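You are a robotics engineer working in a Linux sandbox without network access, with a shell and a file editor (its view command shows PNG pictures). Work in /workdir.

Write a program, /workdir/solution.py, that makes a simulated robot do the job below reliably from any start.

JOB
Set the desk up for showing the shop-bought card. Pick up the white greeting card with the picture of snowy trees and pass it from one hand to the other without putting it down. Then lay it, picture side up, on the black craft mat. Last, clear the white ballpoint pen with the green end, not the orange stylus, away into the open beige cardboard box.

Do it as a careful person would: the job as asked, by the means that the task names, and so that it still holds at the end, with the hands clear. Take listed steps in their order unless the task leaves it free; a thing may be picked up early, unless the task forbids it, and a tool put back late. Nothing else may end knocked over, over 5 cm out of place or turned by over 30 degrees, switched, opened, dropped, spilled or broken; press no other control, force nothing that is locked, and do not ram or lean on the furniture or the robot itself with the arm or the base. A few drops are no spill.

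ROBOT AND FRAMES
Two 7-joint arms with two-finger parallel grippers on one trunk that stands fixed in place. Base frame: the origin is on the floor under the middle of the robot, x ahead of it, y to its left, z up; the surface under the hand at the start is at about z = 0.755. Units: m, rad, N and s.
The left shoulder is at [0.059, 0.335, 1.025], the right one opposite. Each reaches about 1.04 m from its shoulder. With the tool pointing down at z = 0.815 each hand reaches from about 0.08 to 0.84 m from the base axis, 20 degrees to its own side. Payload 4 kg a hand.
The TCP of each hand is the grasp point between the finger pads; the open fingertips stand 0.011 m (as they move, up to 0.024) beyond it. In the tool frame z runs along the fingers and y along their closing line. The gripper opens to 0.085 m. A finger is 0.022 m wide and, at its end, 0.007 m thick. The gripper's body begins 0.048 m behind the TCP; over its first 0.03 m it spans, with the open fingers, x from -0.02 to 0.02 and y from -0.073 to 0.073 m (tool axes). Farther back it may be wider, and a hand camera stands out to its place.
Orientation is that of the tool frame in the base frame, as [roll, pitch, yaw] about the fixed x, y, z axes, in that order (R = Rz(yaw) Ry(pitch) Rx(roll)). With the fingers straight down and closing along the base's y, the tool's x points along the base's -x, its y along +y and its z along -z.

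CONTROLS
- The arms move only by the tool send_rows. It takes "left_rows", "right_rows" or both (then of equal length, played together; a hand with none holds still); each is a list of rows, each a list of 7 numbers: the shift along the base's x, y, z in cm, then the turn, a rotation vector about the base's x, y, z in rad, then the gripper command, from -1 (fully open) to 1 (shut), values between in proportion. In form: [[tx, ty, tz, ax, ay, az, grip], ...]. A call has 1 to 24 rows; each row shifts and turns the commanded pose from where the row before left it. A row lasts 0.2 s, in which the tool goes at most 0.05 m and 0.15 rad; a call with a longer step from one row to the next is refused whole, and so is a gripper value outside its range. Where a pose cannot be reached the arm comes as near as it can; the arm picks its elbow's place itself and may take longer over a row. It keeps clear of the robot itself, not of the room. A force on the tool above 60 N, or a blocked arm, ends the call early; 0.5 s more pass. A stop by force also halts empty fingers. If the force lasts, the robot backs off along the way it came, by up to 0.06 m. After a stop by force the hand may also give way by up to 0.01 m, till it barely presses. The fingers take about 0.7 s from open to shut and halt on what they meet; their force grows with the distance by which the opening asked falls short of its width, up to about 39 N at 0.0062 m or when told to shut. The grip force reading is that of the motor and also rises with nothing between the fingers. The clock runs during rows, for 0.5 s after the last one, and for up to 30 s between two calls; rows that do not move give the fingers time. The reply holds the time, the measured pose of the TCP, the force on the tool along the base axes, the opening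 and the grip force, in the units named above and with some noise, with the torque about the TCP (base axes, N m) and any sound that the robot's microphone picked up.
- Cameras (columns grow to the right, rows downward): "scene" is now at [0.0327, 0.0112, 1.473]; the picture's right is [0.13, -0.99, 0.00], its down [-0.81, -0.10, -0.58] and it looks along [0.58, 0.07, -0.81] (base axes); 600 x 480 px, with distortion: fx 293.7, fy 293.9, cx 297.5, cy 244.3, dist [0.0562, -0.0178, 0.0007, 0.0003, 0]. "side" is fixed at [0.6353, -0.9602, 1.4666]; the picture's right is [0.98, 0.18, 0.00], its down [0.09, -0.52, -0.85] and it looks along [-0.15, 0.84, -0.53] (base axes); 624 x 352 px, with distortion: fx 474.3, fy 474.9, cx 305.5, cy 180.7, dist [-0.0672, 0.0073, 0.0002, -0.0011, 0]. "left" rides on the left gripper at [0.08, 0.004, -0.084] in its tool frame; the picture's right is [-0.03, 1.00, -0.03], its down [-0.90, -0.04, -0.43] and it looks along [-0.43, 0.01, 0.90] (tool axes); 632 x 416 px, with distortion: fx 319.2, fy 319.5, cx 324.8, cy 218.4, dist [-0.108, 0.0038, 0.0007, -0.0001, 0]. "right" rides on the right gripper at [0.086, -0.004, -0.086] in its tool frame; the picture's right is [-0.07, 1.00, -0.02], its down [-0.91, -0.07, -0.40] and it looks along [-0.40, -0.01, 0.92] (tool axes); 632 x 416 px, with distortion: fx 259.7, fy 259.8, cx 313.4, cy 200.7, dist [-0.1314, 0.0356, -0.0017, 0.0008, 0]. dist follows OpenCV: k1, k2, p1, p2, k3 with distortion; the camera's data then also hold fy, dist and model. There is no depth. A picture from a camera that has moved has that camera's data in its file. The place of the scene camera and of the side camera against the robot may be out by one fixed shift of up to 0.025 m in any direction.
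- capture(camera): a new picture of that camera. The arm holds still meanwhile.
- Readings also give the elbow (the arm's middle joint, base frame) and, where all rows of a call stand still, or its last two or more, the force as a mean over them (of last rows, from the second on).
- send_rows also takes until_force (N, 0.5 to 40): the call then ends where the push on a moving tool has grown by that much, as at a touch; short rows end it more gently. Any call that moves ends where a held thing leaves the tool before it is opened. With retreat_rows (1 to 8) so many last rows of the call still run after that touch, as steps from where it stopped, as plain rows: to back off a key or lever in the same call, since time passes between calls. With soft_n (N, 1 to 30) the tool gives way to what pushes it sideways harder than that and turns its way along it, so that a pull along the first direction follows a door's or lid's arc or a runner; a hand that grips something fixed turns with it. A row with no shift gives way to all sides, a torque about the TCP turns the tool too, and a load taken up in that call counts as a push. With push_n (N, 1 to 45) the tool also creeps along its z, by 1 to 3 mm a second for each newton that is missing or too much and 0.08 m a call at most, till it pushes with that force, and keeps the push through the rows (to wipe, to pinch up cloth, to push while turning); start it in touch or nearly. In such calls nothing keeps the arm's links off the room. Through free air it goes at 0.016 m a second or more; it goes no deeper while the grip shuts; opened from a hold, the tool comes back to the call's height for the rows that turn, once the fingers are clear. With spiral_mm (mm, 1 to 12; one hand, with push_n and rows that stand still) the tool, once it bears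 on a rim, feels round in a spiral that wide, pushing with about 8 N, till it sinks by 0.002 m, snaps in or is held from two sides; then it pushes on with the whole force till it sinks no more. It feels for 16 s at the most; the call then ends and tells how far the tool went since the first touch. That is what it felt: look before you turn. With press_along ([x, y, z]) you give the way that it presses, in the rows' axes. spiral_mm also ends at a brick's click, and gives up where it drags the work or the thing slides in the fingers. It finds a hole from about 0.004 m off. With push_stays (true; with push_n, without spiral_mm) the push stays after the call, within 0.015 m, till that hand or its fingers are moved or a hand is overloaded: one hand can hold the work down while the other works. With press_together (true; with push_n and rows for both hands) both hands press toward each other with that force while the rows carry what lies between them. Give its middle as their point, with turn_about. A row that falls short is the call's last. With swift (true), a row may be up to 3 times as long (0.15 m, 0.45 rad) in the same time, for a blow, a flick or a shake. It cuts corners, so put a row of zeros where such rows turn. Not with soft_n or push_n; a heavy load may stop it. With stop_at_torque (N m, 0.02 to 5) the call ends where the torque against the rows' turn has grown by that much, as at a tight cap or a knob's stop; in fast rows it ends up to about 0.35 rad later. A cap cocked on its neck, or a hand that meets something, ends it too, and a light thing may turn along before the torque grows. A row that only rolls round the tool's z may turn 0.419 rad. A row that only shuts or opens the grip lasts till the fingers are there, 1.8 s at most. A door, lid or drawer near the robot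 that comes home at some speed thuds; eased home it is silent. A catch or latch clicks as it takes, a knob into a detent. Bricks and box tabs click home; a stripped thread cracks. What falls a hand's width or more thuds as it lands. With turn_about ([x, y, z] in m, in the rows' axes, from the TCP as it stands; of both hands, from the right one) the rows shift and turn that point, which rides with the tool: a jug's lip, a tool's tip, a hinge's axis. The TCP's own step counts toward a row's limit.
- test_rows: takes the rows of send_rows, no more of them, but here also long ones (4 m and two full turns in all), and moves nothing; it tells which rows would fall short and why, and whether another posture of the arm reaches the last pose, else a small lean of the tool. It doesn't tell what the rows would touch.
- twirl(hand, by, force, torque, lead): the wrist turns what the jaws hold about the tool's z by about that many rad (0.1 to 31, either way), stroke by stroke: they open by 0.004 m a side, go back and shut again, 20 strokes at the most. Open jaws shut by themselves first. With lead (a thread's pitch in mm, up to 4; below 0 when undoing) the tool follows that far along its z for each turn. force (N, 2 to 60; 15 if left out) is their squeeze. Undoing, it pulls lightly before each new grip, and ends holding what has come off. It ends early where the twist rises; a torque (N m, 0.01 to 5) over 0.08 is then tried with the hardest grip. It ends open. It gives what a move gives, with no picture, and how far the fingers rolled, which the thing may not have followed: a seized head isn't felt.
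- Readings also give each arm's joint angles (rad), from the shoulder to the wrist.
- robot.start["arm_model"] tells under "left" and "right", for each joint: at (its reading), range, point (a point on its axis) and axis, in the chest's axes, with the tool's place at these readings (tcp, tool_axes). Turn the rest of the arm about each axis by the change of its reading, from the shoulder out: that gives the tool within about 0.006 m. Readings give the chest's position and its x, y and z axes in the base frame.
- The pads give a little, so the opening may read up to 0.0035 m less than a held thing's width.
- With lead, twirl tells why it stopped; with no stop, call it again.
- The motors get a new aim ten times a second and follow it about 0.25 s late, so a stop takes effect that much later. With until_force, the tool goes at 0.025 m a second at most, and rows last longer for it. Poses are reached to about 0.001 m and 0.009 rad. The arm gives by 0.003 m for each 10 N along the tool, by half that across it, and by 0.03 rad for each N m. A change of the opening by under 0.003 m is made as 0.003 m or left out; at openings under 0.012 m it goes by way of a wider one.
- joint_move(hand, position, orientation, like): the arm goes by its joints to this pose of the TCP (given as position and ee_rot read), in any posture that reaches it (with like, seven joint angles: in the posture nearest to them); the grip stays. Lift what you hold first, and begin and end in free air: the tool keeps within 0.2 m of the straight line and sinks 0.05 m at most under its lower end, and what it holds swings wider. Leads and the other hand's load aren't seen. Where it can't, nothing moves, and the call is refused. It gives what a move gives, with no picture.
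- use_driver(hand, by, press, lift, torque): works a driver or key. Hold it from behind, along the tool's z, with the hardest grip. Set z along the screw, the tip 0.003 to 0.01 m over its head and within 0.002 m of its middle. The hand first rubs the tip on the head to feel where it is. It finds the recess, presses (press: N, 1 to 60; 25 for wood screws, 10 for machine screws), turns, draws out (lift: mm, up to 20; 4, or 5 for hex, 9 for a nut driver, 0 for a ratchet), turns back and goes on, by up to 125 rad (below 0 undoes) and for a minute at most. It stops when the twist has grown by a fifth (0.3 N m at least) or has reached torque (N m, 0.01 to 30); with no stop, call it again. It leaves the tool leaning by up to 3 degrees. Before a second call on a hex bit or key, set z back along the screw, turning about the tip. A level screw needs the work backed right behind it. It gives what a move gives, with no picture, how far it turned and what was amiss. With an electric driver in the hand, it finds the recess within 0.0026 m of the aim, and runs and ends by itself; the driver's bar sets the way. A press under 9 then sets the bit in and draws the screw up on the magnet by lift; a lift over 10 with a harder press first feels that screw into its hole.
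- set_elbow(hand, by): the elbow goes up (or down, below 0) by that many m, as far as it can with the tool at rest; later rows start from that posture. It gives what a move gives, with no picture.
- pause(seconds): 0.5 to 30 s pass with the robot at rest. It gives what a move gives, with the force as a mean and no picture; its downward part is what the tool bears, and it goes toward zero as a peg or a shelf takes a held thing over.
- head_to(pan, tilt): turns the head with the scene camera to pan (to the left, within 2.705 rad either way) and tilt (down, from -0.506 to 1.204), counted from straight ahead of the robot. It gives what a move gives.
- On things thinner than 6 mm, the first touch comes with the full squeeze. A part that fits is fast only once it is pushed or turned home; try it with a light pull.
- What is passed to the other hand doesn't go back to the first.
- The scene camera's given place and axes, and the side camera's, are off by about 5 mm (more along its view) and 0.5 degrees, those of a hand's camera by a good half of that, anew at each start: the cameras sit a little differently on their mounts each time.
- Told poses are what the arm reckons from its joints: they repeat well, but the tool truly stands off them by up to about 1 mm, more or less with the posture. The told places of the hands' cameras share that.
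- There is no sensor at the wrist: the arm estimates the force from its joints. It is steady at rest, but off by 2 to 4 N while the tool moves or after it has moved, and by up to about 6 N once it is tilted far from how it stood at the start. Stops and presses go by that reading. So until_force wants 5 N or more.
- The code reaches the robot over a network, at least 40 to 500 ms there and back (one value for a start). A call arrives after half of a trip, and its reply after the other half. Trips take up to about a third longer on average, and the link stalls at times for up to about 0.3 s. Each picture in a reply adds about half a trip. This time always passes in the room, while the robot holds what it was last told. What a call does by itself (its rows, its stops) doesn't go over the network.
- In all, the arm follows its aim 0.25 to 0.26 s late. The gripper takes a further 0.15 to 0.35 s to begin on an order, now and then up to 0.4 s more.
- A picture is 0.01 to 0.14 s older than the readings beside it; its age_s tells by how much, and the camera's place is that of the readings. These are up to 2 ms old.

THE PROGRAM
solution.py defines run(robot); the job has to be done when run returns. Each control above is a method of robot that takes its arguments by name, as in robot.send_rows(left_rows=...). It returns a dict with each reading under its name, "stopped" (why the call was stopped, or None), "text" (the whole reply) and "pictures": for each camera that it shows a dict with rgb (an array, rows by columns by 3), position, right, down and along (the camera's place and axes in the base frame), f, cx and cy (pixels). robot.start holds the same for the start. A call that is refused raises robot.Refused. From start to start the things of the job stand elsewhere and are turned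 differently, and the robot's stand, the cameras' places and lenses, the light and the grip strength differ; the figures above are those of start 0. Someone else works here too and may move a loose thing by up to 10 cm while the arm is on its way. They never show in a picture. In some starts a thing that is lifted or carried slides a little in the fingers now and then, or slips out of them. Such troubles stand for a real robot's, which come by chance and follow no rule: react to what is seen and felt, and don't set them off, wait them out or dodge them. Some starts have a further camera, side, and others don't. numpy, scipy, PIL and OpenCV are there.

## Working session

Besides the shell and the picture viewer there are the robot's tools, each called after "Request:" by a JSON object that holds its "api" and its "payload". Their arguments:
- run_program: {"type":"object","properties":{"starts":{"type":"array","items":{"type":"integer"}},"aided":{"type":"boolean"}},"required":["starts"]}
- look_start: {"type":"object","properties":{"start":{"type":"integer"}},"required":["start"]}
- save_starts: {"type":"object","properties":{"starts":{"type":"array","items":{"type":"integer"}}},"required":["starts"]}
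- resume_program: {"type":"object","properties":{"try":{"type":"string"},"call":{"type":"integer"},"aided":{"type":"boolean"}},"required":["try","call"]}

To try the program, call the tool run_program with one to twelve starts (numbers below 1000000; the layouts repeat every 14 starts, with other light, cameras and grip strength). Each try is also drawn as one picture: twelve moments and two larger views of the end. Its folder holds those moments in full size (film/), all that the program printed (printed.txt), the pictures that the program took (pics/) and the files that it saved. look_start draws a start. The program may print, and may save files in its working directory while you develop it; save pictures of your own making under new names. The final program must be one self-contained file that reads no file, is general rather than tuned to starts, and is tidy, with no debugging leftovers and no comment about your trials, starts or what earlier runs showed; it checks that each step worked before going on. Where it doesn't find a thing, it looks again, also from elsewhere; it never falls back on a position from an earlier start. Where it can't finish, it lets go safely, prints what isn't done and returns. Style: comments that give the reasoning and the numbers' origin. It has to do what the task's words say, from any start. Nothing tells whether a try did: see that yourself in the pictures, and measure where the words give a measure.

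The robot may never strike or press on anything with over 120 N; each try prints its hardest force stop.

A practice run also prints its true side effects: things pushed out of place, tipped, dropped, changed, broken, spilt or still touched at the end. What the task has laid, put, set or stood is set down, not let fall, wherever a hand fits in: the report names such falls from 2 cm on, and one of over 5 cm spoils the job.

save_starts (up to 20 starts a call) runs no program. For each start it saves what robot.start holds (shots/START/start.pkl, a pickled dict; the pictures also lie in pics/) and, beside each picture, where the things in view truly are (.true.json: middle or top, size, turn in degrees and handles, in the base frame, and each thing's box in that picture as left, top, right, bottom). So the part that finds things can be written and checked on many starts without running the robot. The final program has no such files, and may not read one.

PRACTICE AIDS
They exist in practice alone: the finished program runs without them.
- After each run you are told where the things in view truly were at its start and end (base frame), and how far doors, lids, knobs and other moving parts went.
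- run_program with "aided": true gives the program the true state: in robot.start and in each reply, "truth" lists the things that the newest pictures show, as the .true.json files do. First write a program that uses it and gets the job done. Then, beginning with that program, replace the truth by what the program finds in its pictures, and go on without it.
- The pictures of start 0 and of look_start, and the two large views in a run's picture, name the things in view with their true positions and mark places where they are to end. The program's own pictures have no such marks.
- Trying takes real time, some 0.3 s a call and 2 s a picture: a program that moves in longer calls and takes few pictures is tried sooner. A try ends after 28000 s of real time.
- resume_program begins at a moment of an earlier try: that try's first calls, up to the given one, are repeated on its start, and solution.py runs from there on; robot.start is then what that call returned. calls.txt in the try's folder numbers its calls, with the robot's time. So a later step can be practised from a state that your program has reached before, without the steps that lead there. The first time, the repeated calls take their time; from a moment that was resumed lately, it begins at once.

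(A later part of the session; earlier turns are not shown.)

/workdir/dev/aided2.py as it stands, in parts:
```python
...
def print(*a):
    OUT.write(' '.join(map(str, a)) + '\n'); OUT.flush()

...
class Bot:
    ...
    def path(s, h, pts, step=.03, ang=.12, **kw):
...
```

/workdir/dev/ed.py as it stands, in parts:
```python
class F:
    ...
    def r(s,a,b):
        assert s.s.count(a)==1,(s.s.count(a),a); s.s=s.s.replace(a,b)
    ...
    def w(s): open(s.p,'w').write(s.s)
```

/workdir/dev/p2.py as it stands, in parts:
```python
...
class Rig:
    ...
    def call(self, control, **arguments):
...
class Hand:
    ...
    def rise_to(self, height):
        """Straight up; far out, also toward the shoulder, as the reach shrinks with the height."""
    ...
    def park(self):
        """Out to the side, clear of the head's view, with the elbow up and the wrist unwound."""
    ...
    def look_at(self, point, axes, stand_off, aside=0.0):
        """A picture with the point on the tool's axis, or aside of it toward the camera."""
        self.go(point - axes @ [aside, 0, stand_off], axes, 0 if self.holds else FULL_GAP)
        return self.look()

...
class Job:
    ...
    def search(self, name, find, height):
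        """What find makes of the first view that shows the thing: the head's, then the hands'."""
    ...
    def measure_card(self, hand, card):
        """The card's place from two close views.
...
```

```bash
cd /workdir && sed -n 420,800p solution.py
```

```text
        best = varied(climb(lambda x: likeness(*varied(x)), 1.5))
        return likeness(*best), best[0]

    step = 0.0015
    fits = [fit(cone) for cone in cone_spots(Plan(view, near, 2 * radius, 2 * radius, step), step)]
    share, pen = max(fits, key=lambda fit: fit[0], default=(0, None))
    return pen if share > least else None


def warmth(plan):
    """By how much red outweighs blue, and where the colour can be that of cardboard."""
    red, green, blue = np.moveaxis(np.log(smooth(plan.rgb, 1) + 0.03), 2, 0)
    # Cardboard has about a fifth less blue than red; most wood lacks green as well.
    return red - blue, ((red - blue > 0.1) & (red - green < 1.1 * (green - blue))
                        & (red > green - 0.05) & (red > -1.6))


def box_from_afar(view, rim, extent, step):
    """For each cell, how much (0 to 1) the hues round it are those of the box.

    Outward over the rim the hue turns bluer at once, which it does at no crease or shadow.
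    """
    plan = Plan(view, rim, extent, extent, step)
    hue, beige = warmth(plan)
    length, width = 0.9 * BOX_LENGTH / step, 0.9 * BOX_WIDTH / step
    # A wooden floor is deeper in colour, and printed packs are not of one hue.
    plain = beige & (hue < 0.4) & (np.abs(hue - smooth(hue, 0.012 / step)) < 0.08)
    across, along = (np.clip(rise / 0.1, -1, 1) * well_inside(plan) for rise in np.gradient(-hue))
    slack = round(0.028 / step)  # of each wall's place, for the box's size and height
    walls = [np.roll(maximum_filter1d(sign * rise, slack, axis), -sign * round(offset), axis)
             for rise, offset, axis in ((box_mean(along, 1, width), BOX_LENGTH / 2 / step, 1),
                                        (box_mean(across, length, 1), BOX_WIDTH / 2 / step, 0))
             for sign in (-1, 1)]
    return box_mean(plain, length, width) * np.prod(np.maximum(walls, 0.1), axis=0) ** 0.25


def sharp_edges(plan, step):
    """How plain (0 to 1) an edge runs across the plan's length, and one along it.

    What is as steep when blurred further is the soft edge of a shadow, and is taken off.
    """
    image = np.sqrt(plan.rgb + 0.05)  # evens out the grain between light and dark
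    edges = []
    for axis, run in ((1, (1, 0.02 / step)), (0, (0.02 / step, 1))):
        slope = box_mean(np.gradient(image, axis=axis) * well_inside(plan)[..., None], *run)
        steep = np.linalg.norm(smooth(slope, 0.7) - smooth(slope, 2.5), axis=2)
        edges.append(smooth(np.clip(steep / 0.04, 0, 1), 1))
    return edges


def box_from_above(view, rim, extent, step):
    """The same by the edges of rim and floor: more exact, but only from close above the box."""
    def facing(edges, size, axis):
        """The geometric mean of two facing walls, for a size within 8 % of the usual one."""
        halves = range(round(0.46 * size / step), round(0.54 * size / step) + 1)
        return np.sqrt(np.max([np.roll(edges, half, axis) * np.roll(edges, -half, axis)
                               for half in halves], axis=0, initial=0))

    plans = [Plan(view, Place(rim.centre - depth * UP, rim.axes), extent, extent, step)
             for depth in (0, BOX_HEIGHT - BOX_FLOOR)]
    ends, sides = np.average([sharp_edges(plan, step) for plan in plans], axis=0, weights=[2, 1])
    length, width = 0.9 * BOX_LENGTH / step, 0.9 * BOX_WIDTH / step
    # The fingers and the pen hide up to 40 % of the box.
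    filled = np.minimum(box_mean(warmth(plans[0])[1], length, width) / 0.6, 1)
    return filled * np.sqrt(facing(box_mean(ends, 1, width), BOX_LENGTH, 1)
                            * facing(box_mean(sides, length, 1), BOX_WIDTH, 0))


def find_box(view, near, radius, close=False):
    """The beige box, whose rim is in the plane of near; or None."""
    rating, step = (box_from_above, 0.002) if close else (box_from_afar, 0.004)

    def best_at(centre, angle, reach):
        rim, extent = level(centre, angle), 2 * reach + 1.2 * BOX_LENGTH
        points = grid(rim, extent, extent, step)
        score = rating(view, rim, extent, step) * (np.linalg.norm(points - centre, axis=2) < reach)
        return score.max(), points[peak(score)], angle

    _, centre, angle = max((best_at(near.centre, radians(degrees), radius)
                            for degrees in range(0, 180, 4)), key=lambda fit: fit[0])
    score, centre, angle = max((best_at(centre, angle + radians(degrees), 0.04)
                                for degrees in range(-3, 4)), key=lambda fit: fit[0])
    # Low enough for a box with one wall hidden: that alone takes off about half of the rating.
    return level(centre, angle) if score > 0.27 else None


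def find_bare_desk(view, near, radius):
    """The place within radius of near that is farthest from all things and edges; or None."""
    step = 0.004
    plan = Plan(view, near, 2 * radius + 0.3, 2 * radius + 0.3, step)
    grey = smooth(plan.grey, 1)
    bare = (grey > 0.6) & (np.abs(grey - smooth(grey, 0.02 / step)) < 0.08)
    room = cv2.distanceTransform(np.uint8(bare), cv2.DIST_L2, 3) * step
    best = peak(room * (np.linalg.norm(plan.points - near.centre, axis=2) < radius))
    return level(plan.points[best]) if room[best] > PEN_LENGTH / 2 + 0.02 else None


# --------------------------------------------------------------------------------- the robot

FULL_GAP = 0.085
FINGER_TIP, FINGER_THICKNESS = 0.024, 0.007  # the first: beyond the TCP, with the fingers shut
TOOL_LENGTH = 0.31  # from the wrist joint to the TCP
# From the shoulder to the wrist joint, with the elbow not quite straight, and bent by 110 degrees.
ARM_LENGTH, ARM_FOLDED = 0.72, 0.43


class Trouble(Exception):
    """A step did not work."""


class Rig:
    """The robot and its latest readings."""

    def __init__(self, robot):
        self.robot, self.readings = robot, robot.start

    def call(self, control, **arguments):
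        try:
            reply = getattr(self.robot, control)(**arguments)
        except self.robot.Refused as refusal:
            raise Trouble(f"{control} was refused: {refusal}") from refusal
        if "left_position" in reply:
            self.readings = reply
        return reply

    def look(self, camera):
        return View(self.call("capture", camera=camera)["pictures"][camera])


class Hand:
    def __init__(self, rig, name):
        self.rig, self.name = rig, name
        self.side = 1 if name == "left" else -1
        self.shoulder = np.array([0.059, 0.335 * self.side, 1.025])
        self.gap = FULL_GAP
        self.camera_error = np.zeros(3)  # in the tool's axes

    @property
    def position(self):
        return np.array(self.rig.readings[self.name + "_position"])

    @property
    def axes(self):
        return Rotation.from_euler("xyz", self.rig.readings[self.name + "_ee_rot"]).as_matrix()

    @property
    def tip(self):
        return self.position + FINGER_TIP * self.axes[:, 2]

    @property
    def width(self):
        return self.rig.readings[self.name + "_gripper_width"]

    @property
    def holds(self):
        """Empty fingers shut to nothing; the thinnest load, the folded card, has 0.8 mm."""
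        return self.gap == 0 and self.width > 0.0004

    def pointing(self, azimuth, dip):
        """Tool axes with one finger above the other and the camera on the side away from us."""
        z = heading(azimuth) * np.cos(dip) - UP * np.sin(dip)
        x = self.side * heading(azimuth + np.pi / 2)
        return np.column_stack([x, np.cross(z, x), z])

    def upright(self, camera_bearing):
        return self.pointing(camera_bearing - self.side * np.pi / 2, np.pi / 2)

    def twist(self, point, camera_bearing):
        """How far the wrist is turned from its middle with the tool upright over point."""
        return (camera_bearing - bearing(point - self.shoulder) + np.pi) % (2 * np.pi) - np.pi

    def stretch(self, position, axes):
        return distance(position - TOOL_LENGTH * axes[:, 2], self.shoulder)

    def reaches_down(self, point):
        return self.stretch(point, self.upright(0)) < ARM_LENGTH

    def follow(self, waypoints, step=0.04, until_force=None):
        """Go through (position, axes, gap) waypoints; tells whether a touch ended the way."""
        position, axes, gap = self.position, self.axes, self.gap
        rows = []
        for to_position, to_axes, to_gap in waypoints:
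            shift = to_position - position
            spin = Rotation.from_matrix(to_axes @ axes.T).as_rotvec()
            count = int(max(np.linalg.norm(shift) / step, np.linalg.norm(spin) / 0.13)) + 1
            rows += [[*(shift / count * 100), *(spin / count), 1 - 2 * opening / FULL_GAP]
                     for opening in np.linspace(gap, to_gap, count + 1)[1:]]
            position, axes, gap = to_position, to_axes, to_gap
        loaded = self.holds and gap == 0
        self.gap = gap
        for first in range(0, len(rows), 24):
            arguments = {self.name + "_rows": np.round(rows[first:first + 24], 6).tolist()}
            if until_force:
                arguments["until_force"] = until_force
            stopped = self.rig.call("send_rows", **arguments)["stopped"]
            if loaded and not self.holds:
                raise Trouble(f"the {self.name} hand lost its load")
            if stopped and until_force:
                return True
            if stopped:
                raise Trouble(f"the {self.name} hand was stopped: {stopped}")
        if distance(self.position, position) > 0.008:
            raise Trouble(f"the {self.name} hand fell short of {np.round(position, 3)}")
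        return False

    def go(self, position, axes=None, gap=None, **manner):
        return self.follow([(np.asarray(position, float), self.axes if axes is None else axes,
                             self.gap if gap is None else gap)], **manner)

    def hover(self, position, camera_bearing):
        """Go to an upright pose, turning the way that keeps the wrist within its range."""
        middle = (self.position + position) / 2
        twist = (self.twist(self.position, bearing(self.axes[:, 0]))
                 + self.twist(position, camera_bearing)) / 2
        gap = 0 if self.holds else FULL_GAP
        self.follow([(middle, self.upright(bearing(middle - self.shoulder) + twist), gap),
                     (position, self.upright(camera_bearing), gap)])

    def lift_elbow(self):
        """With the tool level the elbow sags on every move; kept high, it stays off the desk."""
        if self.rig.readings[self.name + "_elbow"][2] < self.shoulder[2] + 0.2:
            with suppress(Trouble):
                self.rig.call("set_elbow", hand=self.name, by=0.3)

    def grip(self, gap):
        self.go(self.position, gap=gap)

    def touch_down(self, lowest):
        """Lower the fingertips gently till they touch, and tell at what height; or None."""
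        # 6 N stand clear of the force estimate's error, which is up to 4 N in motion.
        if self.go(self.position + (lowest - self.tip[2]) * UP, step=0.002, until_force=6):
            return self.tip[2]
        return None

    def back_off(self, length):
        self.go(self.position - length * self.axes[:, 2], step=0.015)

    def rise_to(self, height):
        """Straight up; far out, also toward the shoulder, as the reach shrinks with the height."""
        rise = height - self.position[2]
        if rise > 0.005:
            wrist = self.position + rise * UP - TOOL_LENGTH * self.axes[:, 2]
            excess = max(distance(wrist, self.shoulder) - ARM_LENGTH, 0)
            self.go(self.position + rise * UP
                    + 1.2 * excess * heading(bearing(self.shoulder - wrist)), step=0.02)

    def park(self):
        """Out to the side, clear of the head's view, with the elbow up and the wrist unwound."""
        position = [0.45, 0.53 * self.side, 1.05]
        axes = self.pointing(-self.side * radians(30), radians(60))
        if distance(self.position, position) < 0.005:
            return
        try:
            self.rig.call("joint_move", hand=self.name, position=position,
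                          orientation=Rotation.from_matrix(axes).as_euler("xyz").tolist(),
                          like=[-0.5, 0.3, 0.0, 1.7, -0.6, 1.0, 0.3])
        except Trouble:
            self.go(position, axes)
        if distance(self.position, position) > 0.02:
            raise Trouble(f"the {self.name} hand did not get out of the way")

    def look(self):
        view = self.rig.look(self.name)
        view.eye -= self.axes @ self.camera_error
        return view

    def look_at(self, point, axes, stand_off, aside=0.0):
        """A picture with the point on the tool's axis, or aside of it toward the camera."""
        self.go(point - axes @ [aside, 0, stand_off], axes, 0 if self.holds else FULL_GAP)
        return self.look()

    def relative(self, place):
        return Place(self.axes.T @ (place.centre - self.position), self.axes.T @ place.axes)

    def absolute(self, held):
        return Place(self.position + self.axes @ held.centre, self.axes @ held.axes)


def tool_pose(held, place):
    """The tool's position and axes that bring a thing, held as given in its frame, to a place."""
    axes = place.axes @ held.axes.T
    return place.centre - axes @ held.centre, axes


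def lengthwise(place, direction):
    """The same place with its length axis on the side of direction."""
    flip = np.sign(place.axes[:, 0] @ direction) or 1
    return Place(place.centre, place.axes * [flip, flip, 1])


def outside(point, place, length, width):
    """How far a point lies outside a rectangle."""
    beyond = np.abs((point - place.centre) @ place.axes[:, :2]) - [length / 2, width / 2]
    return np.linalg.norm(np.maximum(beyond, 0))


def pinch_position(card, axes):
    """Of the TCP of a level hand that takes the card off its support."""
    # Slanting fingers go toward the card's corner, where the round pot leaves more room.
    aside = np.clip(-0.036 * axes[:, 2] @ card.axes[:, 1], -0.03, 0.03)
    # Rather a little high, which lifts the card, than low, which would bend it over the rim.
    tip = card.centre + card.axes @ [PINCH_DEPTH - CARD_LENGTH / 2, aside, 0.0015]
    return tip - FINGER_TIP * axes[:, 2]


def at_height(point, height):
    return np.array([point[0], point[1], height])


# ----------------------------------------------------------------------------------- the job

PASS, LAY, CLEAR = ("pass the card from hand to hand", "lay the card on the mat",
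                    "put the pen in the box")
MOST_SETBACKS = 10

DESK_GUESS = 0.755  # the given height of the work; the true one is found by touch
TRAVEL = 0.19  # a level hand (0.073 m to each side) this high clears the 0.1 m pen pot
PINCH_DEPTH = 0.027  # of the fingertips on the card, which overhangs the pot by 0.05 m
PINCH_GAP = 0.04  # leaves 0.02 m above and below the card, and the knuckles off the desk
SKEW = radians(20)  # the laying hand comes this much from the front, which spares its reach
LEAN = radians(22)  # of the card as it meets the mat: the gripper clears, the card does not skid
PEN_LOOK = 0.13  # from this height a pen moved by 0.1 m is still in the picture
BOX_LOOK = 0.23  # from this height the whole box shows beside the fingers
OVER_RIM = BOX_HEIGHT + FINGER_TIP + 0.008  # upright fingers this high clear the box
PEN_GAP = 0.028  # leaves 0.009 m beside the pen, twice the error of a hand's camera


class Job:
    def __init__(self, robot):
        self.rig = Rig(robot)
        self.hands = self.left, self.right = Hand(self.rig, "left"), Hand(self.rig, "right")
        self.to_do = [PASS, LAY, CLEAR]
        self.setbacks = 0
        self.desk = DESK_GUESS
        self.mat = self.spot = self.box = None
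        self.held = None  # the load's place in the frame of the hand that holds it
        self.origin = None  # where the load was taken from
        self.pen_handled = False

    @property
    def holder(self):
        return next((hand for hand in self.hands if hand.holds), None)

    def varied(self, degrees):
        """A viewing angle that changes with each setback, to get round a glare or a shadow."""
        return radians(degrees + (0, 10, -7)[self.setbacks % 3])

    def ahead(self, camera_bearing, length):
        """A shift for an upright hand, whose camera sees little beyond its own foot."""
        return (length + (0, 0.015, -0.01)[self.setbacks % 3]) * heading(camera_bearing)

    def withdraw(self, hand):
        with suppress(Trouble):  # from a joint's limit only the move by joints gets away
            hand.rise_to(self.desk + TRAVEL)
        hand.park()

    def search(self, name, find, height):
        """What find makes of the first view that shows the thing: the head's, then the hands'."""
        work_area = level([0.33, 0, self.desk + height]), 0.62  # as far out as the hands can work
        for hand in self.hands:
            self.withdraw(hand)
        for pan, tilt in ((0.05, 50), (-0.4, 46), (0.45, 46)):
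            self.rig.call("head_to", pan=pan, tilt=self.varied(tilt))
            found = find(self.rig.look("scene"), *work_area)
            if found:
                return found
        # A hand's camera takes in about 0.4 by 0.5 m of the desk from 0.28 m.
        for hand, x, y in ((self.left, 0.55, 0.05), (self.right, 0.6, -0.25),
                           (self.left, 0.5, 0.35), (self.left, 0.72, 0.1),
                           (self.right, 0.42, -0.05), (self.left, 0.45, 0.6)):
            axes = hand.pointing(-hand.side * radians(30), self.varied(72))
            found = find(hand.look_at(np.array([x, y, self.desk]), axes, 0.28), *work_area)
            hand.park()
            if found:
                return found
        raise Trouble(f"{name} was not found")

    def survey(self):
        """Find the mat and its bare part, at the height felt there."""
        def mat_and_spot(view, *area):
            mat = find_mat(view, *area)
```

```bash
cd /workdir && sed -n 800,1190p solution.py
```

```text
            mat = find_mat(view, *area)
            spot = mat and find_free_spot(view, mat, MAT_LENGTH + 0.04, MAT_WIDTH + 0.04, 0.6)
            return spot and (mat, spot)

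        mat, spot = self.search("the mat", mat_and_spot, MAT_THICKNESS)
        if not self.spot:
            self.desk = self.feel_height(spot.centre) - MAT_THICKNESS
        self.mat, self.spot = (Place(at_height(place.centre, self.desk + MAT_THICKNESS), place.axes)
                               for place in (mat, spot))

    def feel_height(self, point):
        hand = self.left
        axes = hand.pointing(radians(-20), radians(70))  # upright, it would not reach the mat
        hand.follow([(point - FINGER_TIP * axes[:, 2] + height * UP, axes, 0)
                     for height in (0.15, 0.03)])
        # The force estimate may jump in free air, but not twice at one height.
        first = hand.touch_down(point[2] - 0.04)
        hand.go(hand.position + 0.005 * UP)
        second = hand.touch_down(point[2] - 0.04)
        if not (first and second and abs(first - second) < 0.002):
            raise Trouble("the mat was not felt")
        return second - 0.001  # the leaning fingers touch with an edge, 1 mm below their middle

    def measure_card(self, hand, card):
        """The card's place from two close views.

        The camera's mounting error turns with the hand while the card stays, so two views from
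        different dips give both.
        """
        seen, equations = [], []
        hand.camera_error = np.zeros(3)
        for dip in (68, 28):
            axes = hand.pointing(-hand.side * radians(45), self.varied(dip))
            card = find_card(hand.look_at(card.centre, axes, 0.2, -0.01), card, 0.13)
            if not card:
                raise Trouble("the card did not show from close by")
            seen.append(card.centre)
            equations.append(np.hstack([np.eye(3), hand.axes]))
        # Along the axis of the turn the two cannot be told apart; there the error counts as none.
        equations.append(np.hstack([np.zeros((3, 3)), 0.1 * np.eye(3)]))
        equations, values = np.vstack(equations), np.concatenate([*seen, np.zeros(3)])
        solution = np.linalg.lstsq(equations, values, rcond=None)[0]
        # A mounting error of some 5 mm cannot account for more than these differences.
        if distance(*seen) > 0.012 or distance(equations @ solution, values) > 0.003:
            raise Trouble("the two views of the card disagree")
        hand.camera_error = solution[3:]
        return Place(solution[:3], card.axes)

    def card_from_head(self, card):
        """Where in the card's plane the head sees its middle; or None if a hand hides it."""
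        view = self.rig.look("scene")
        seen = find_card(view, card, 0.14)
        return seen and Place(view.onto(seen.centre, card), seen.axes)

    def pick_card(self):
        hand = self.right
        card = self.measure_card(hand, self.search("the card", find_card, 0.06))
        if card.centre[2] < self.desk + 0.07:  # the lower knuckle would meet the desk
            raise Trouble("the card lies too low for a finger to get under it")
        card = lengthwise(card, heading(radians(95)))  # the pinch is at the end on the right
        # From the front right, clear of what stands further right, at about 40 degrees to the
        # card; but more from the side if the arm would have to fold up for that.
        wanted = np.clip(np.degrees(bearing(card.axes[:, 0])) % 360 - 40, 35, 60)
        for degrees in np.linspace(wanted, 60, 11):
            axes = hand.pointing(radians(degrees), 0)
            position = pinch_position(card, axes)
            if hand.stretch(position, axes) > ARM_FOLDED:
                break
        # The level hand sees the card edge on, so the head watches that it stays where it was.
        before = self.card_from_head(card)
        hand.lift_elbow()
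        hand.go(at_height(position - 0.08 * axes[:, 2], self.desk + TRAVEL), axes, PINCH_GAP)
        hand.lift_elbow()
        for short, step in ((0.08, 0.025), (0, 0.012)):
            hand.go(position - short * axes[:, 2], axes, PINCH_GAP, step=step)
            now = self.card_from_head(card)
            if before and now and distance(before.centre, now.centre) > 0.008:
                raise Trouble("the card has moved")
        hand.grip(0)
        if not hand.holds or hand.width > 0.003:
            hand.grip(PINCH_GAP)
            raise Trouble("the fingers missed the card")
        self.origin = Place(at_height(card.centre, hand.position[2]), card.axes)
        self.held = hand.relative(self.origin)

    def see_held_card(self, holder, view):
        """Measure anew how the card sits in the fingers, in whose middle plane it has to lie."""
        expected = holder.absolute(self.held)
        card = find_card(view, expected, 0.08)
        if not card:
            raise Trouble("the card did not show in the hand")
        card = lengthwise(Place(view.onto(card.centre, expected), card.axes), expected.axes[:, 0])
        self.held = holder.relative(card)
        return card

    def pass_card(self):
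        giver, taker = self.right, self.left
        giver.rise_to(self.desk + TRAVEL)
        # Both hands point inward alike, toward the mat's side, with the wrists at ease 0.52 m out.
        grip_angle = bearing(self.held.axes[2])
        inward = np.pi / 2 + (grip_angle - SKEW) / 2
        offered = level([0.52 + TOOL_LENGTH * np.cos(inward), 0.6 * self.spot.centre[1],
                         self.desk + TRAVEL], inward - grip_angle)
        giver.go(*tool_pose(self.held, offered), step=0.03)
        axes = taker.pointing(bearing(-offered.axes[:, 0]) + SKEW, self.varied(40))
        card = self.see_held_card(giver, taker.look_at(offered.centre, axes, 0.19, -0.01))
        axes = taker.pointing(bearing(-card.axes[:, 0]) + SKEW, 0)
        position = (card.centre + (CARD_LENGTH / 2 - PINCH_DEPTH) * card.axes[:, 0]
                    - FINGER_TIP * axes[:, 2])
        taker.go(position - 0.06 * axes[:, 2], axes, PINCH_GAP)
        taker.lift_elbow()
        taker.go(position, axes, step=0.012)
        taker.grip(0)
        if not taker.holds:
            raise Trouble("the second hand missed the card")
        self.held = taker.relative(card)
        self.to_do.remove(PASS)
        giver.grip(PINCH_GAP)
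        giver.back_off(0.09)

    def leaning(self, angle, lift=0.0):
        """The pose of the tool that leans the held card on its free end over the spot."""
        axes = turn(-self.spot.axes[:, 1], angle) @ self.spot.axes
        centre = self.spot.centre + CARD_LENGTH / 2 * (axes[:, 0] - self.spot.axes[:, 0])
        return tool_pose(self.held, Place(centre + lift * UP, axes))

    def bring_card(self, hand):
        hand.follow([(*self.leaning(LEAN, lift), 0) for lift in (0.09, 0.02)], step=0.025)

    def lay_card(self):
        hand, watcher = self.left, self.right
        # Hold the card out of the way while the free hand looks where the mat is bare.
        aside = at_height(self.spot.centre, self.desk + TRAVEL) + [-0.12, 0.17, 0]
        hand.rise_to(aside[2])
        hand.go(*tool_pose(self.held, Place(aside, self.spot.axes)), step=0.03)
        hand.lift_elbow()
        axes = watcher.pointing(radians(45), self.varied(52))
        before = watcher.look_at(self.spot.centre, axes, 0.33, -0.01)
        # 0.06 m all round take in the head camera's error and the rim wanted round the card.
        # At a later attempt the best there is will do, even if a corner comes to lie on a tag.
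        spot = find_free_spot(before, self.spot, CARD_LENGTH + 0.12, CARD_WIDTH + 0.12,
                              0.8 if self.setbacks else 0.93)
        if not spot:
            self.mat = None
            raise Trouble("the bare part of the mat is no longer there")
        self.spot = spot
        self.bring_card(hand)
        after = watcher.look()
        if not stayed(before, after, self.mat, MAT_LENGTH, MAT_WIDTH):
            self.mat = None
            raise Trouble("the mat has moved")
        # Card and spot are seen from one pose, so that the camera's error drops out.
        self.see_held_card(hand, after)
        self.let_card_down(hand)

    def let_card_down(self, hand):
        """Stand the card's free end on the mat, open, and lower its other end on the lower finger.

        The hand steepens as it sinks, which keeps its knuckles up while its tip reaches the mat.
        """
        first, last, gap = LEAN, radians(40), 0.035
        hand.go(*self.leaning(first, 0.0005), step=0.006)
        back, hinge = self.spot.axes[:, 0], -self.spot.axes[:, 1]
        along, across, _ = (FINGER_TIP * UP - self.held.centre) @ self.held.axes
        foot = self.spot.centre - CARD_LENGTH / 2 * back - across * hinge

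        def under_edge(card_angle, hand_angle, overlap):
            """The waypoint at which the card's end rests that far up the lower finger."""
            edge = foot + CARD_LENGTH * turn(hinge, card_angle) @ back
            tip = edge + turn(hinge, hand_angle) @ (gap / 2 * UP - overlap * back)
            axes = self.leaning(hand_angle)[1]
            return tip - FINGER_TIP * axes[:, 2], axes, gap

        depth = CARD_LENGTH / 2 - along
        overlap = 0.75 * depth
        # The finger ends 0.006 m up: its skewed corner takes 0.002 m, the paper on the mat 0.001.
        edge_height = 0.006 + FINGER_THICKNESS * np.cos(last) + overlap * np.sin(last)
        stages = np.linspace([first, first + radians(3), depth],
                             [np.arcsin(edge_height / CARD_LENGTH), last, overlap], 12)
        hand.follow([under_edge(*stages[0])], step=0.004)
        hand.follow([under_edge(*stage) for stage in stages[1:]])
        hand.go(hand.position + (overlap + 0.012) * back, step=0.003)
        hand.go(hand.position + 0.1 * UP - 0.06 * hand.axes[:, 2])

    def check_card(self):
        """The print has to show flat on the mat; only the picture side has it."""
        hand = self.right
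        axes = hand.pointing(radians(45), self.varied(52))
        view = hand.look_at(self.spot.centre, axes, 0.33, -0.01)
        card = find_card(view, self.spot, 0.15)
        if not card or mat_round_card(view, card) < 0.5:
            raise Trouble("the card does not lie on the mat")
        self.to_do.remove(LAY)

    def measure_pen(self, hand, pen):
        """The pen's place from two looks on the way down, which have to agree."""
        def seen():
            found = find_pen(hand.look(), pen, 0.2)
            if not found:
                raise Trouble("the pen did not show from close by")
            return found

        # From the cone's side the camera can watch the cone while the pen is carried, but the
        # wrist turns only 175 degrees each way, of which the elbow's swing may take 35.
        camera = bearing(pen.axes[:, 0])
        if abs(hand.twist(pen.centre, camera)) > radians(140):
            camera += np.pi
        hand.hover(pen.centre + PEN_LOOK * UP + self.ahead(camera, 0.03), camera)
        pen = seen()
        camera = nearest_half_turn(bearing(pen.axes[:, 0]), camera)
        foot = pen.centre + self.ahead(camera, 0.02)
        hand.go(foot + PEN_LOOK * UP, hand.upright(camera), 0.05)  # wide enough to see between
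        if hand.go(at_height(foot, self.desk + OVER_RIM), step=0.005, until_force=7):
            raise Trouble("something is in the way to the pen")
        last = seen()
        if distance(last.centre, pen.centre) > 0.012:
            raise Trouble("the pen has moved")
        return last

    def locate_box(self):
        self.box = self.search("the box", find_box, BOX_HEIGHT)

    def reaches_box(self, hand):
        return hand.reaches_down(self.box.centre + (BOX_LOOK + 0.05) * UP)

    def pen_grip(self, pen):
        """The pen's middle or, if the box's wall is too near for the knuckles, another point."""
        def worth(along):
            room = outside(pen.centre + along * pen.axes[:, 0], self.box, BOX_LENGTH, BOX_WIDTH)
            # At the rim's height the knuckles stand out by 0.05 m; the head errs by up to 0.03.
            return min(room, 0.08) - 0.15 * abs(along)

        return pen.centre + max((-0.04, -0.02, 0, 0.02, 0.035), key=worth) * pen.axes[:, 0]

    def pick_pen(self):
        pen = self.search("the pen", find_pen, PEN_RADIUS)
        hand = max(self.hands, key=lambda h: (h.reaches_down(pen.centre + PEN_LOOK * UP),
                                              self.reaches_box(h)))
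        pen = self.measure_pen(hand, pen)
        axes = hand.upright(nearest_half_turn(bearing(pen.axes[:, 0]), bearing(hand.axes[:, 0])))
        hand.go(at_height(self.pen_grip(pen), self.desk + OVER_RIM), axes, PEN_GAP, step=0.01)
        floor = hand.touch_down(self.desk - 0.005)
        if floor and floor > self.desk + 1.5 * PEN_RADIUS:
            raise Trouble("the fingers did not get down beside the pen")
        hand.go(hand.position + 0.001 * UP)  # the fingertips advance by as much as they shut
        hand.grip(0)
        if not PEN_RADIUS < hand.width < 3.5 * PEN_RADIUS:  # the barrel, or the barrel and clip
            hand.grip(PEN_GAP)
            raise Trouble("the fingers missed the pen")
        self.origin, self.held, self.pen_handled = pen, hand.relative(pen), True

    def see_held_pen(self, hand, view):
        """Measure by its cone how far the pen has slid along itself."""
        pen = hand.absolute(self.held)
        cone = Place(pen.centre + PEN_CONE * pen.axes[:, 0], pen.axes)
        plan = Plan(view, cone, 0.1, 0.012, 0.001)
        green = smooth(greenness(plan, 1), 6)  # as broad as the cone, so that its middle is highest
        if self.held.axes[0, 0] > 0 and green.max() > 0.03:
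            slid = (plan.points[peak(green)] - cone.centre) @ pen.axes[:, 0]
            self.held = hand.relative(Place(pen.centre + slid * pen.axes[:, 0], pen.axes))

    def measure_box(self, hand):
        """Look down till the box shows about where it is aimed at, and so whole; gives the view."""
        for _ in range(4):
            aim = self.box
            camera = nearest_half_turn(bearing(aim.axes[:, 0]), hand.side * radians(10))
            hand.hover(aim.centre + BOX_LOOK * UP + self.ahead(camera, 0.045), camera)
            view = hand.look()
            self.box = find_box(view, aim, 0.13, close=True)
            if not self.box:
                break
            if distance(self.box.centre, aim.centre) < 0.02:
                return view
        raise Trouble("the box did not show from close by")

    def approach_box(self, hand):
        """Bring the pen to just above the box, which the head watches while the hand hides it."""
        self.rig.call("head_to", pan=0.6 * bearing(self.box.centre), tilt=radians(55))
        earlier = None
        for _ in range(3):
            self.measure_box(hand)
            before = self.rig.look("scene")
            hand.go(self.box.centre + 0.05 * UP)
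            if stayed(before, self.rig.look("scene"), self.box, BOX_LENGTH, BOX_WIDTH):
                return
            # Measured twice at one place, it did not move: the arm was in the head's way.
            if earlier and distance(earlier.centre, self.box.centre) < 0.015:
                return
            earlier = self.box
        raise Trouble("the box keeps moving")

    def set_pen_down(self, hand, place, floor):
        """Lower the pen over a place till the fingers stand on what is there, and let go."""
        place = lengthwise(place, hand.absolute(self.held).axes[:, 0])
        position, axes = tool_pose(self.held, place)
        hand.go(at_height(position, self.desk + OVER_RIM + 0.01), axes)
        blocked = hand.go(at_height(position, floor + FINGER_TIP + 0.01), step=0.005, until_force=7)
        if blocked or not hand.touch_down(floor - 0.01):
            raise Trouble("the pen did not come down where it should")
        hand.grip(PEN_GAP)
        hand.rise_to(self.desk + 0.13)

    def put_pen(self):
        hand = self.holder
        hand.rise_to(self.desk + 0.13)
        if not self.reaches_box(hand):
            # Neither hand reached both pen and box: leave the pen where the other gets at it.
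            between = level([0.45, 0, self.desk])
            relay = self.search("room on the desk",
                                lambda view, *_: find_bare_desk(view, between, 0.15), 0)
            hand.hover(relay.centre + PEN_LOOK * UP, np.pi / 2)
            self.set_pen_down(hand, level(relay.centre, np.pi / 2), self.desk)
            self.pen_handled = False
            return
        self.approach_box(hand)
        self.see_held_pen(hand, hand.look())
        self.set_pen_down(hand, self.box, self.desk + BOX_FLOOR)

    def check_pen(self):
        """Both ends of the pen have to show within the box's walls."""
        self.pen_handled = False
        hand = max(self.hands, key=lambda h: (self.reaches_box(h),
                                              -distance(h.position, self.box.centre)))
        view = self.measure_box(hand)
        floor = level(at_height(self.box.centre, self.desk + BOX_FLOOR + PEN_RADIUS))
        pen = find_pen(view, floor, 0.2)
        if not pen or any(outside(pen.centre + end * PEN_LENGTH * pen.axes[:, 0],
                                  self.box, BOX_LENGTH, BOX_WIDTH) for end in (-0.4, 0.4)):
            raise Trouble("the pen does not lie in the box")
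        self.to_do.remove(CLEAR)

    def next_step(self):
        """Chosen by what is done and what is held, so that any setback leads to the right step."""
        if not self.mat:
            return self.survey
        if PASS in self.to_do:
            return self.pass_card if self.holder else self.pick_card
        if LAY in self.to_do:
            return self.lay_card if self.holder else self.check_card
        if not self.box:
            return self.locate_box
        if self.holder:
            return self.put_pen
        return self.check_pen if self.pen_handled else self.pick_pen

    def clear_hands(self):
        """Take the empty hands away, first along their fingers, which may straddle something."""
        self.rig.call("pause", seconds=0.5)  # lets fingers that have lost their load shut
        for hand in self.hands:
            if not hand.holds:
                with suppress(Trouble):
                    if hand.position[2] < self.desk + TRAVEL + 0.01:
                        hand.grip(max(hand.gap, PEN_GAP))
                        hand.back_off(0.08)
                    self.withdraw(hand)

    def put_back(self, hand):
        """Set the hand's load down where it is known to lie safely."""
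        if PASS in self.to_do:
            position, axes = tool_pose(self.held, self.origin)
            hand.go(at_height(position, self.desk + TRAVEL), axes, step=0.03)
            hand.go(position, step=0.005, until_force=7)
            hand.grip(PINCH_GAP)
        elif LAY in self.to_do:
            self.bring_card(hand)
            self.let_card_down(hand)
        else:
            hand.rise_to(self.desk + 0.13)
            self.set_pen_down(hand, self.origin, self.desk)

    def do(self):
        while self.to_do and self.setbacks < MOST_SETBACKS:
            try:
                self.next_step()()
            except Trouble as trouble:
                print(f"Setback: {trouble}.")
                self.setbacks += 1
                self.box = None  # a shifted box may be behind any setback
                self.clear_hands()
        if self.holder:
            with suppress(Trouble):
                self.put_back(self.holder)
        self.clear_hands()
        print("Not done: " + "; ".join(self.to_do) + "." if self.to_do else "The job is done.")


def run(robot):
    Job(robot).do()
```

```bash
cd /workdir/dev && cat ed.py build.py && grep -n "0\.13\|0\.06))" p2.py
```

```text
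class F:
    def __init__(s,p): s.p='/workdir/dev/'+p; s.s=open(s.p).read()
    def r(s,a,b):
        assert s.s.count(a)==1,(s.s.count(a),a); s.s=s.s.replace(a,b)
    def between(s,a,b,new):
        assert s.s.count(a)==1,a
        i=s.s.index(a); j=s.s.index(b,i+1); s.s=s.s[:i]+new+s.s[j:]
    def w(s): open(s.p,'w').write(s.s)
import sys,re
s=open('/workdir/dev/p1.py').read().replace('@TPL@',open('/workdir/dev/tpl.txt').read())+open('/workdir/dev/p2.py').read()
if 'final' in sys.argv:
    s=''.join(l for l in s.splitlines(True) if 'DEBUG' not in l)
else:
    s+=open('/workdir/dev/shim.py').read()
    for a in sys.argv[1:]: s+=open('/workdir/dev/'+a).read()
compile(s,'solution.py','exec')
open('/workdir/solution.py','w').write(s)
90:            count = int(max(np.linalg.norm(shift) / step, np.linalg.norm(spin) / 0.13)) + 1
227:PEN_LOOK = 0.13  # from this height a pen moved by 0.1 m is still in the picture
320:            card = find_card(hand.look_at(card.centre, axes, 0.2, -0.01), card, 0.13)
345:        card = self.measure_card(hand, self.search("the card", find_card, 0.06))
563:            self.box = find_box(view, aim, 0.13, close=True)
598:        hand.rise_to(self.desk + 0.13)
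602:        hand.rise_to(self.desk + 0.13)
666:            hand.rise_to(self.desk + 0.13)
```

```bash
cd /workdir/dev && cat > /tmp/e1.py <<'EOF'
import sys; sys.path.insert(0,'/workdir/dev')
from ed import F
f=F('p2.py')
f.s=f.s.replace("hand.rise_to(self.desk + 0.13)","hand.rise_to(self.desk + PEN_CARRY)")
f.r("PEN_GAP = 0.028 ","PEN_CARRY = 0.13  # a carried pen and the fingertips clear the pen pot\nPEN_GAP = 0.028 ")
f.r('''        card = self.measure_card(hand, self.search("the card", find_card, 0.06))
''','''        # The search spans 0.04 m up and down, so from near the desk to the pen pot's rim.
        card = self.measure_card(hand, self.search("the card", find_card, 0.06))
''')
f.r('''            count = int(max(np.linalg.norm(shift) / step, np.linalg.norm(spin) / 0.13)) + 1
''','''            count = int(max(np.linalg.norm(shift) / step, np.linalg.norm(spin) / ROW_TURN)) + 1
''')
f.r("FULL_GAP = 0.085\n","FULL_GAP = 0.085\nROW_TURN = 0.13  # a little under the 0.15 rad that a row may turn\n")
f.r('''            found = find(hand.look_at(np.array([x, y, self.desk]), axes, 0.28), *work_area)
            hand.park()
''','''            with suppress(Trouble):  # one view that cannot be had must not end the search
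                found = find(hand.look_at(np.array([x, y, self.desk]), axes, 0.28), *work_area)
            hand.park()
''')
f.r('''        self.rig.call("pause", seconds=0.5)  # lets fingers that have lost their load shut
''','''        with suppress(Trouble):
            self.rig.call("pause", seconds=0.5)  # lets fingers that have lost their load shut
''')
f.w()
EOF
python3 /tmp/e1.py && python3 build.py final && cd .. && awk 'length>100' solution.py; python3 - <<'EOF'
import ast,re
s=open('/workdir/solution.py').read()
t=ast.parse(s)
names=set()
for n in ast.walk(t):
    if isinstance(n,(ast.FunctionDef,ast.ClassDef)): names.add(n.name)
    if isinstance(n,(ast.Import,ast.ImportFrom)):
        for a in n.names: names.add(a.asname or a.name)
for n in t.body:
    if isinstance(n,ast.Assign):
        for x in ast.walk(n.targets[0]):
            if isinstance(x,ast.Name): names.add(x.id)
for nm in sorted(names):
    if len(re.findall(r'\b'+nm+r'\b',s))<2: print('unused',nm)
EOF
sed -n '/def search/,/was not found/p' solution.py; md5sum solution.py
```

```text
    def search(self, name, find, height):
        """What find makes of the first view that shows the thing: the head's, then the hands'."""
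        work_area = level([0.33, 0, self.desk + height]), 0.62  # as far out as the hands can work
        for hand in self.hands:
            self.withdraw(hand)
        for pan, tilt in ((0.05, 50), (-0.4, 46), (0.45, 46)):
            self.rig.call("head_to", pan=pan, tilt=self.varied(tilt))
            found = find(self.rig.look("scene"), *work_area)
            if found:
                return found
        # A hand's camera takes in about 0.4 by 0.5 m of the desk from 0.28 m.
        for hand, x, y in ((self.left, 0.55, 0.05), (self.right, 0.6, -0.25),
                           (self.left, 0.5, 0.35), (self.left, 0.72, 0.1),
                           (self.right, 0.42, -0.05), (self.left, 0.45, 0.6)):
            axes = hand.pointing(-hand.side * radians(30), self.varied(72))
            with suppress(Trouble):  # one view that cannot be had must not end the search
                found = find(hand.look_at(np.array([x, y, self.desk]), axes, 0.28), *work_area)
            hand.park()
            if found:
                return found
        raise Trouble(f"{name} was not found")
1b17162ce252cd68802846a05bb61ce0  solution.py
```

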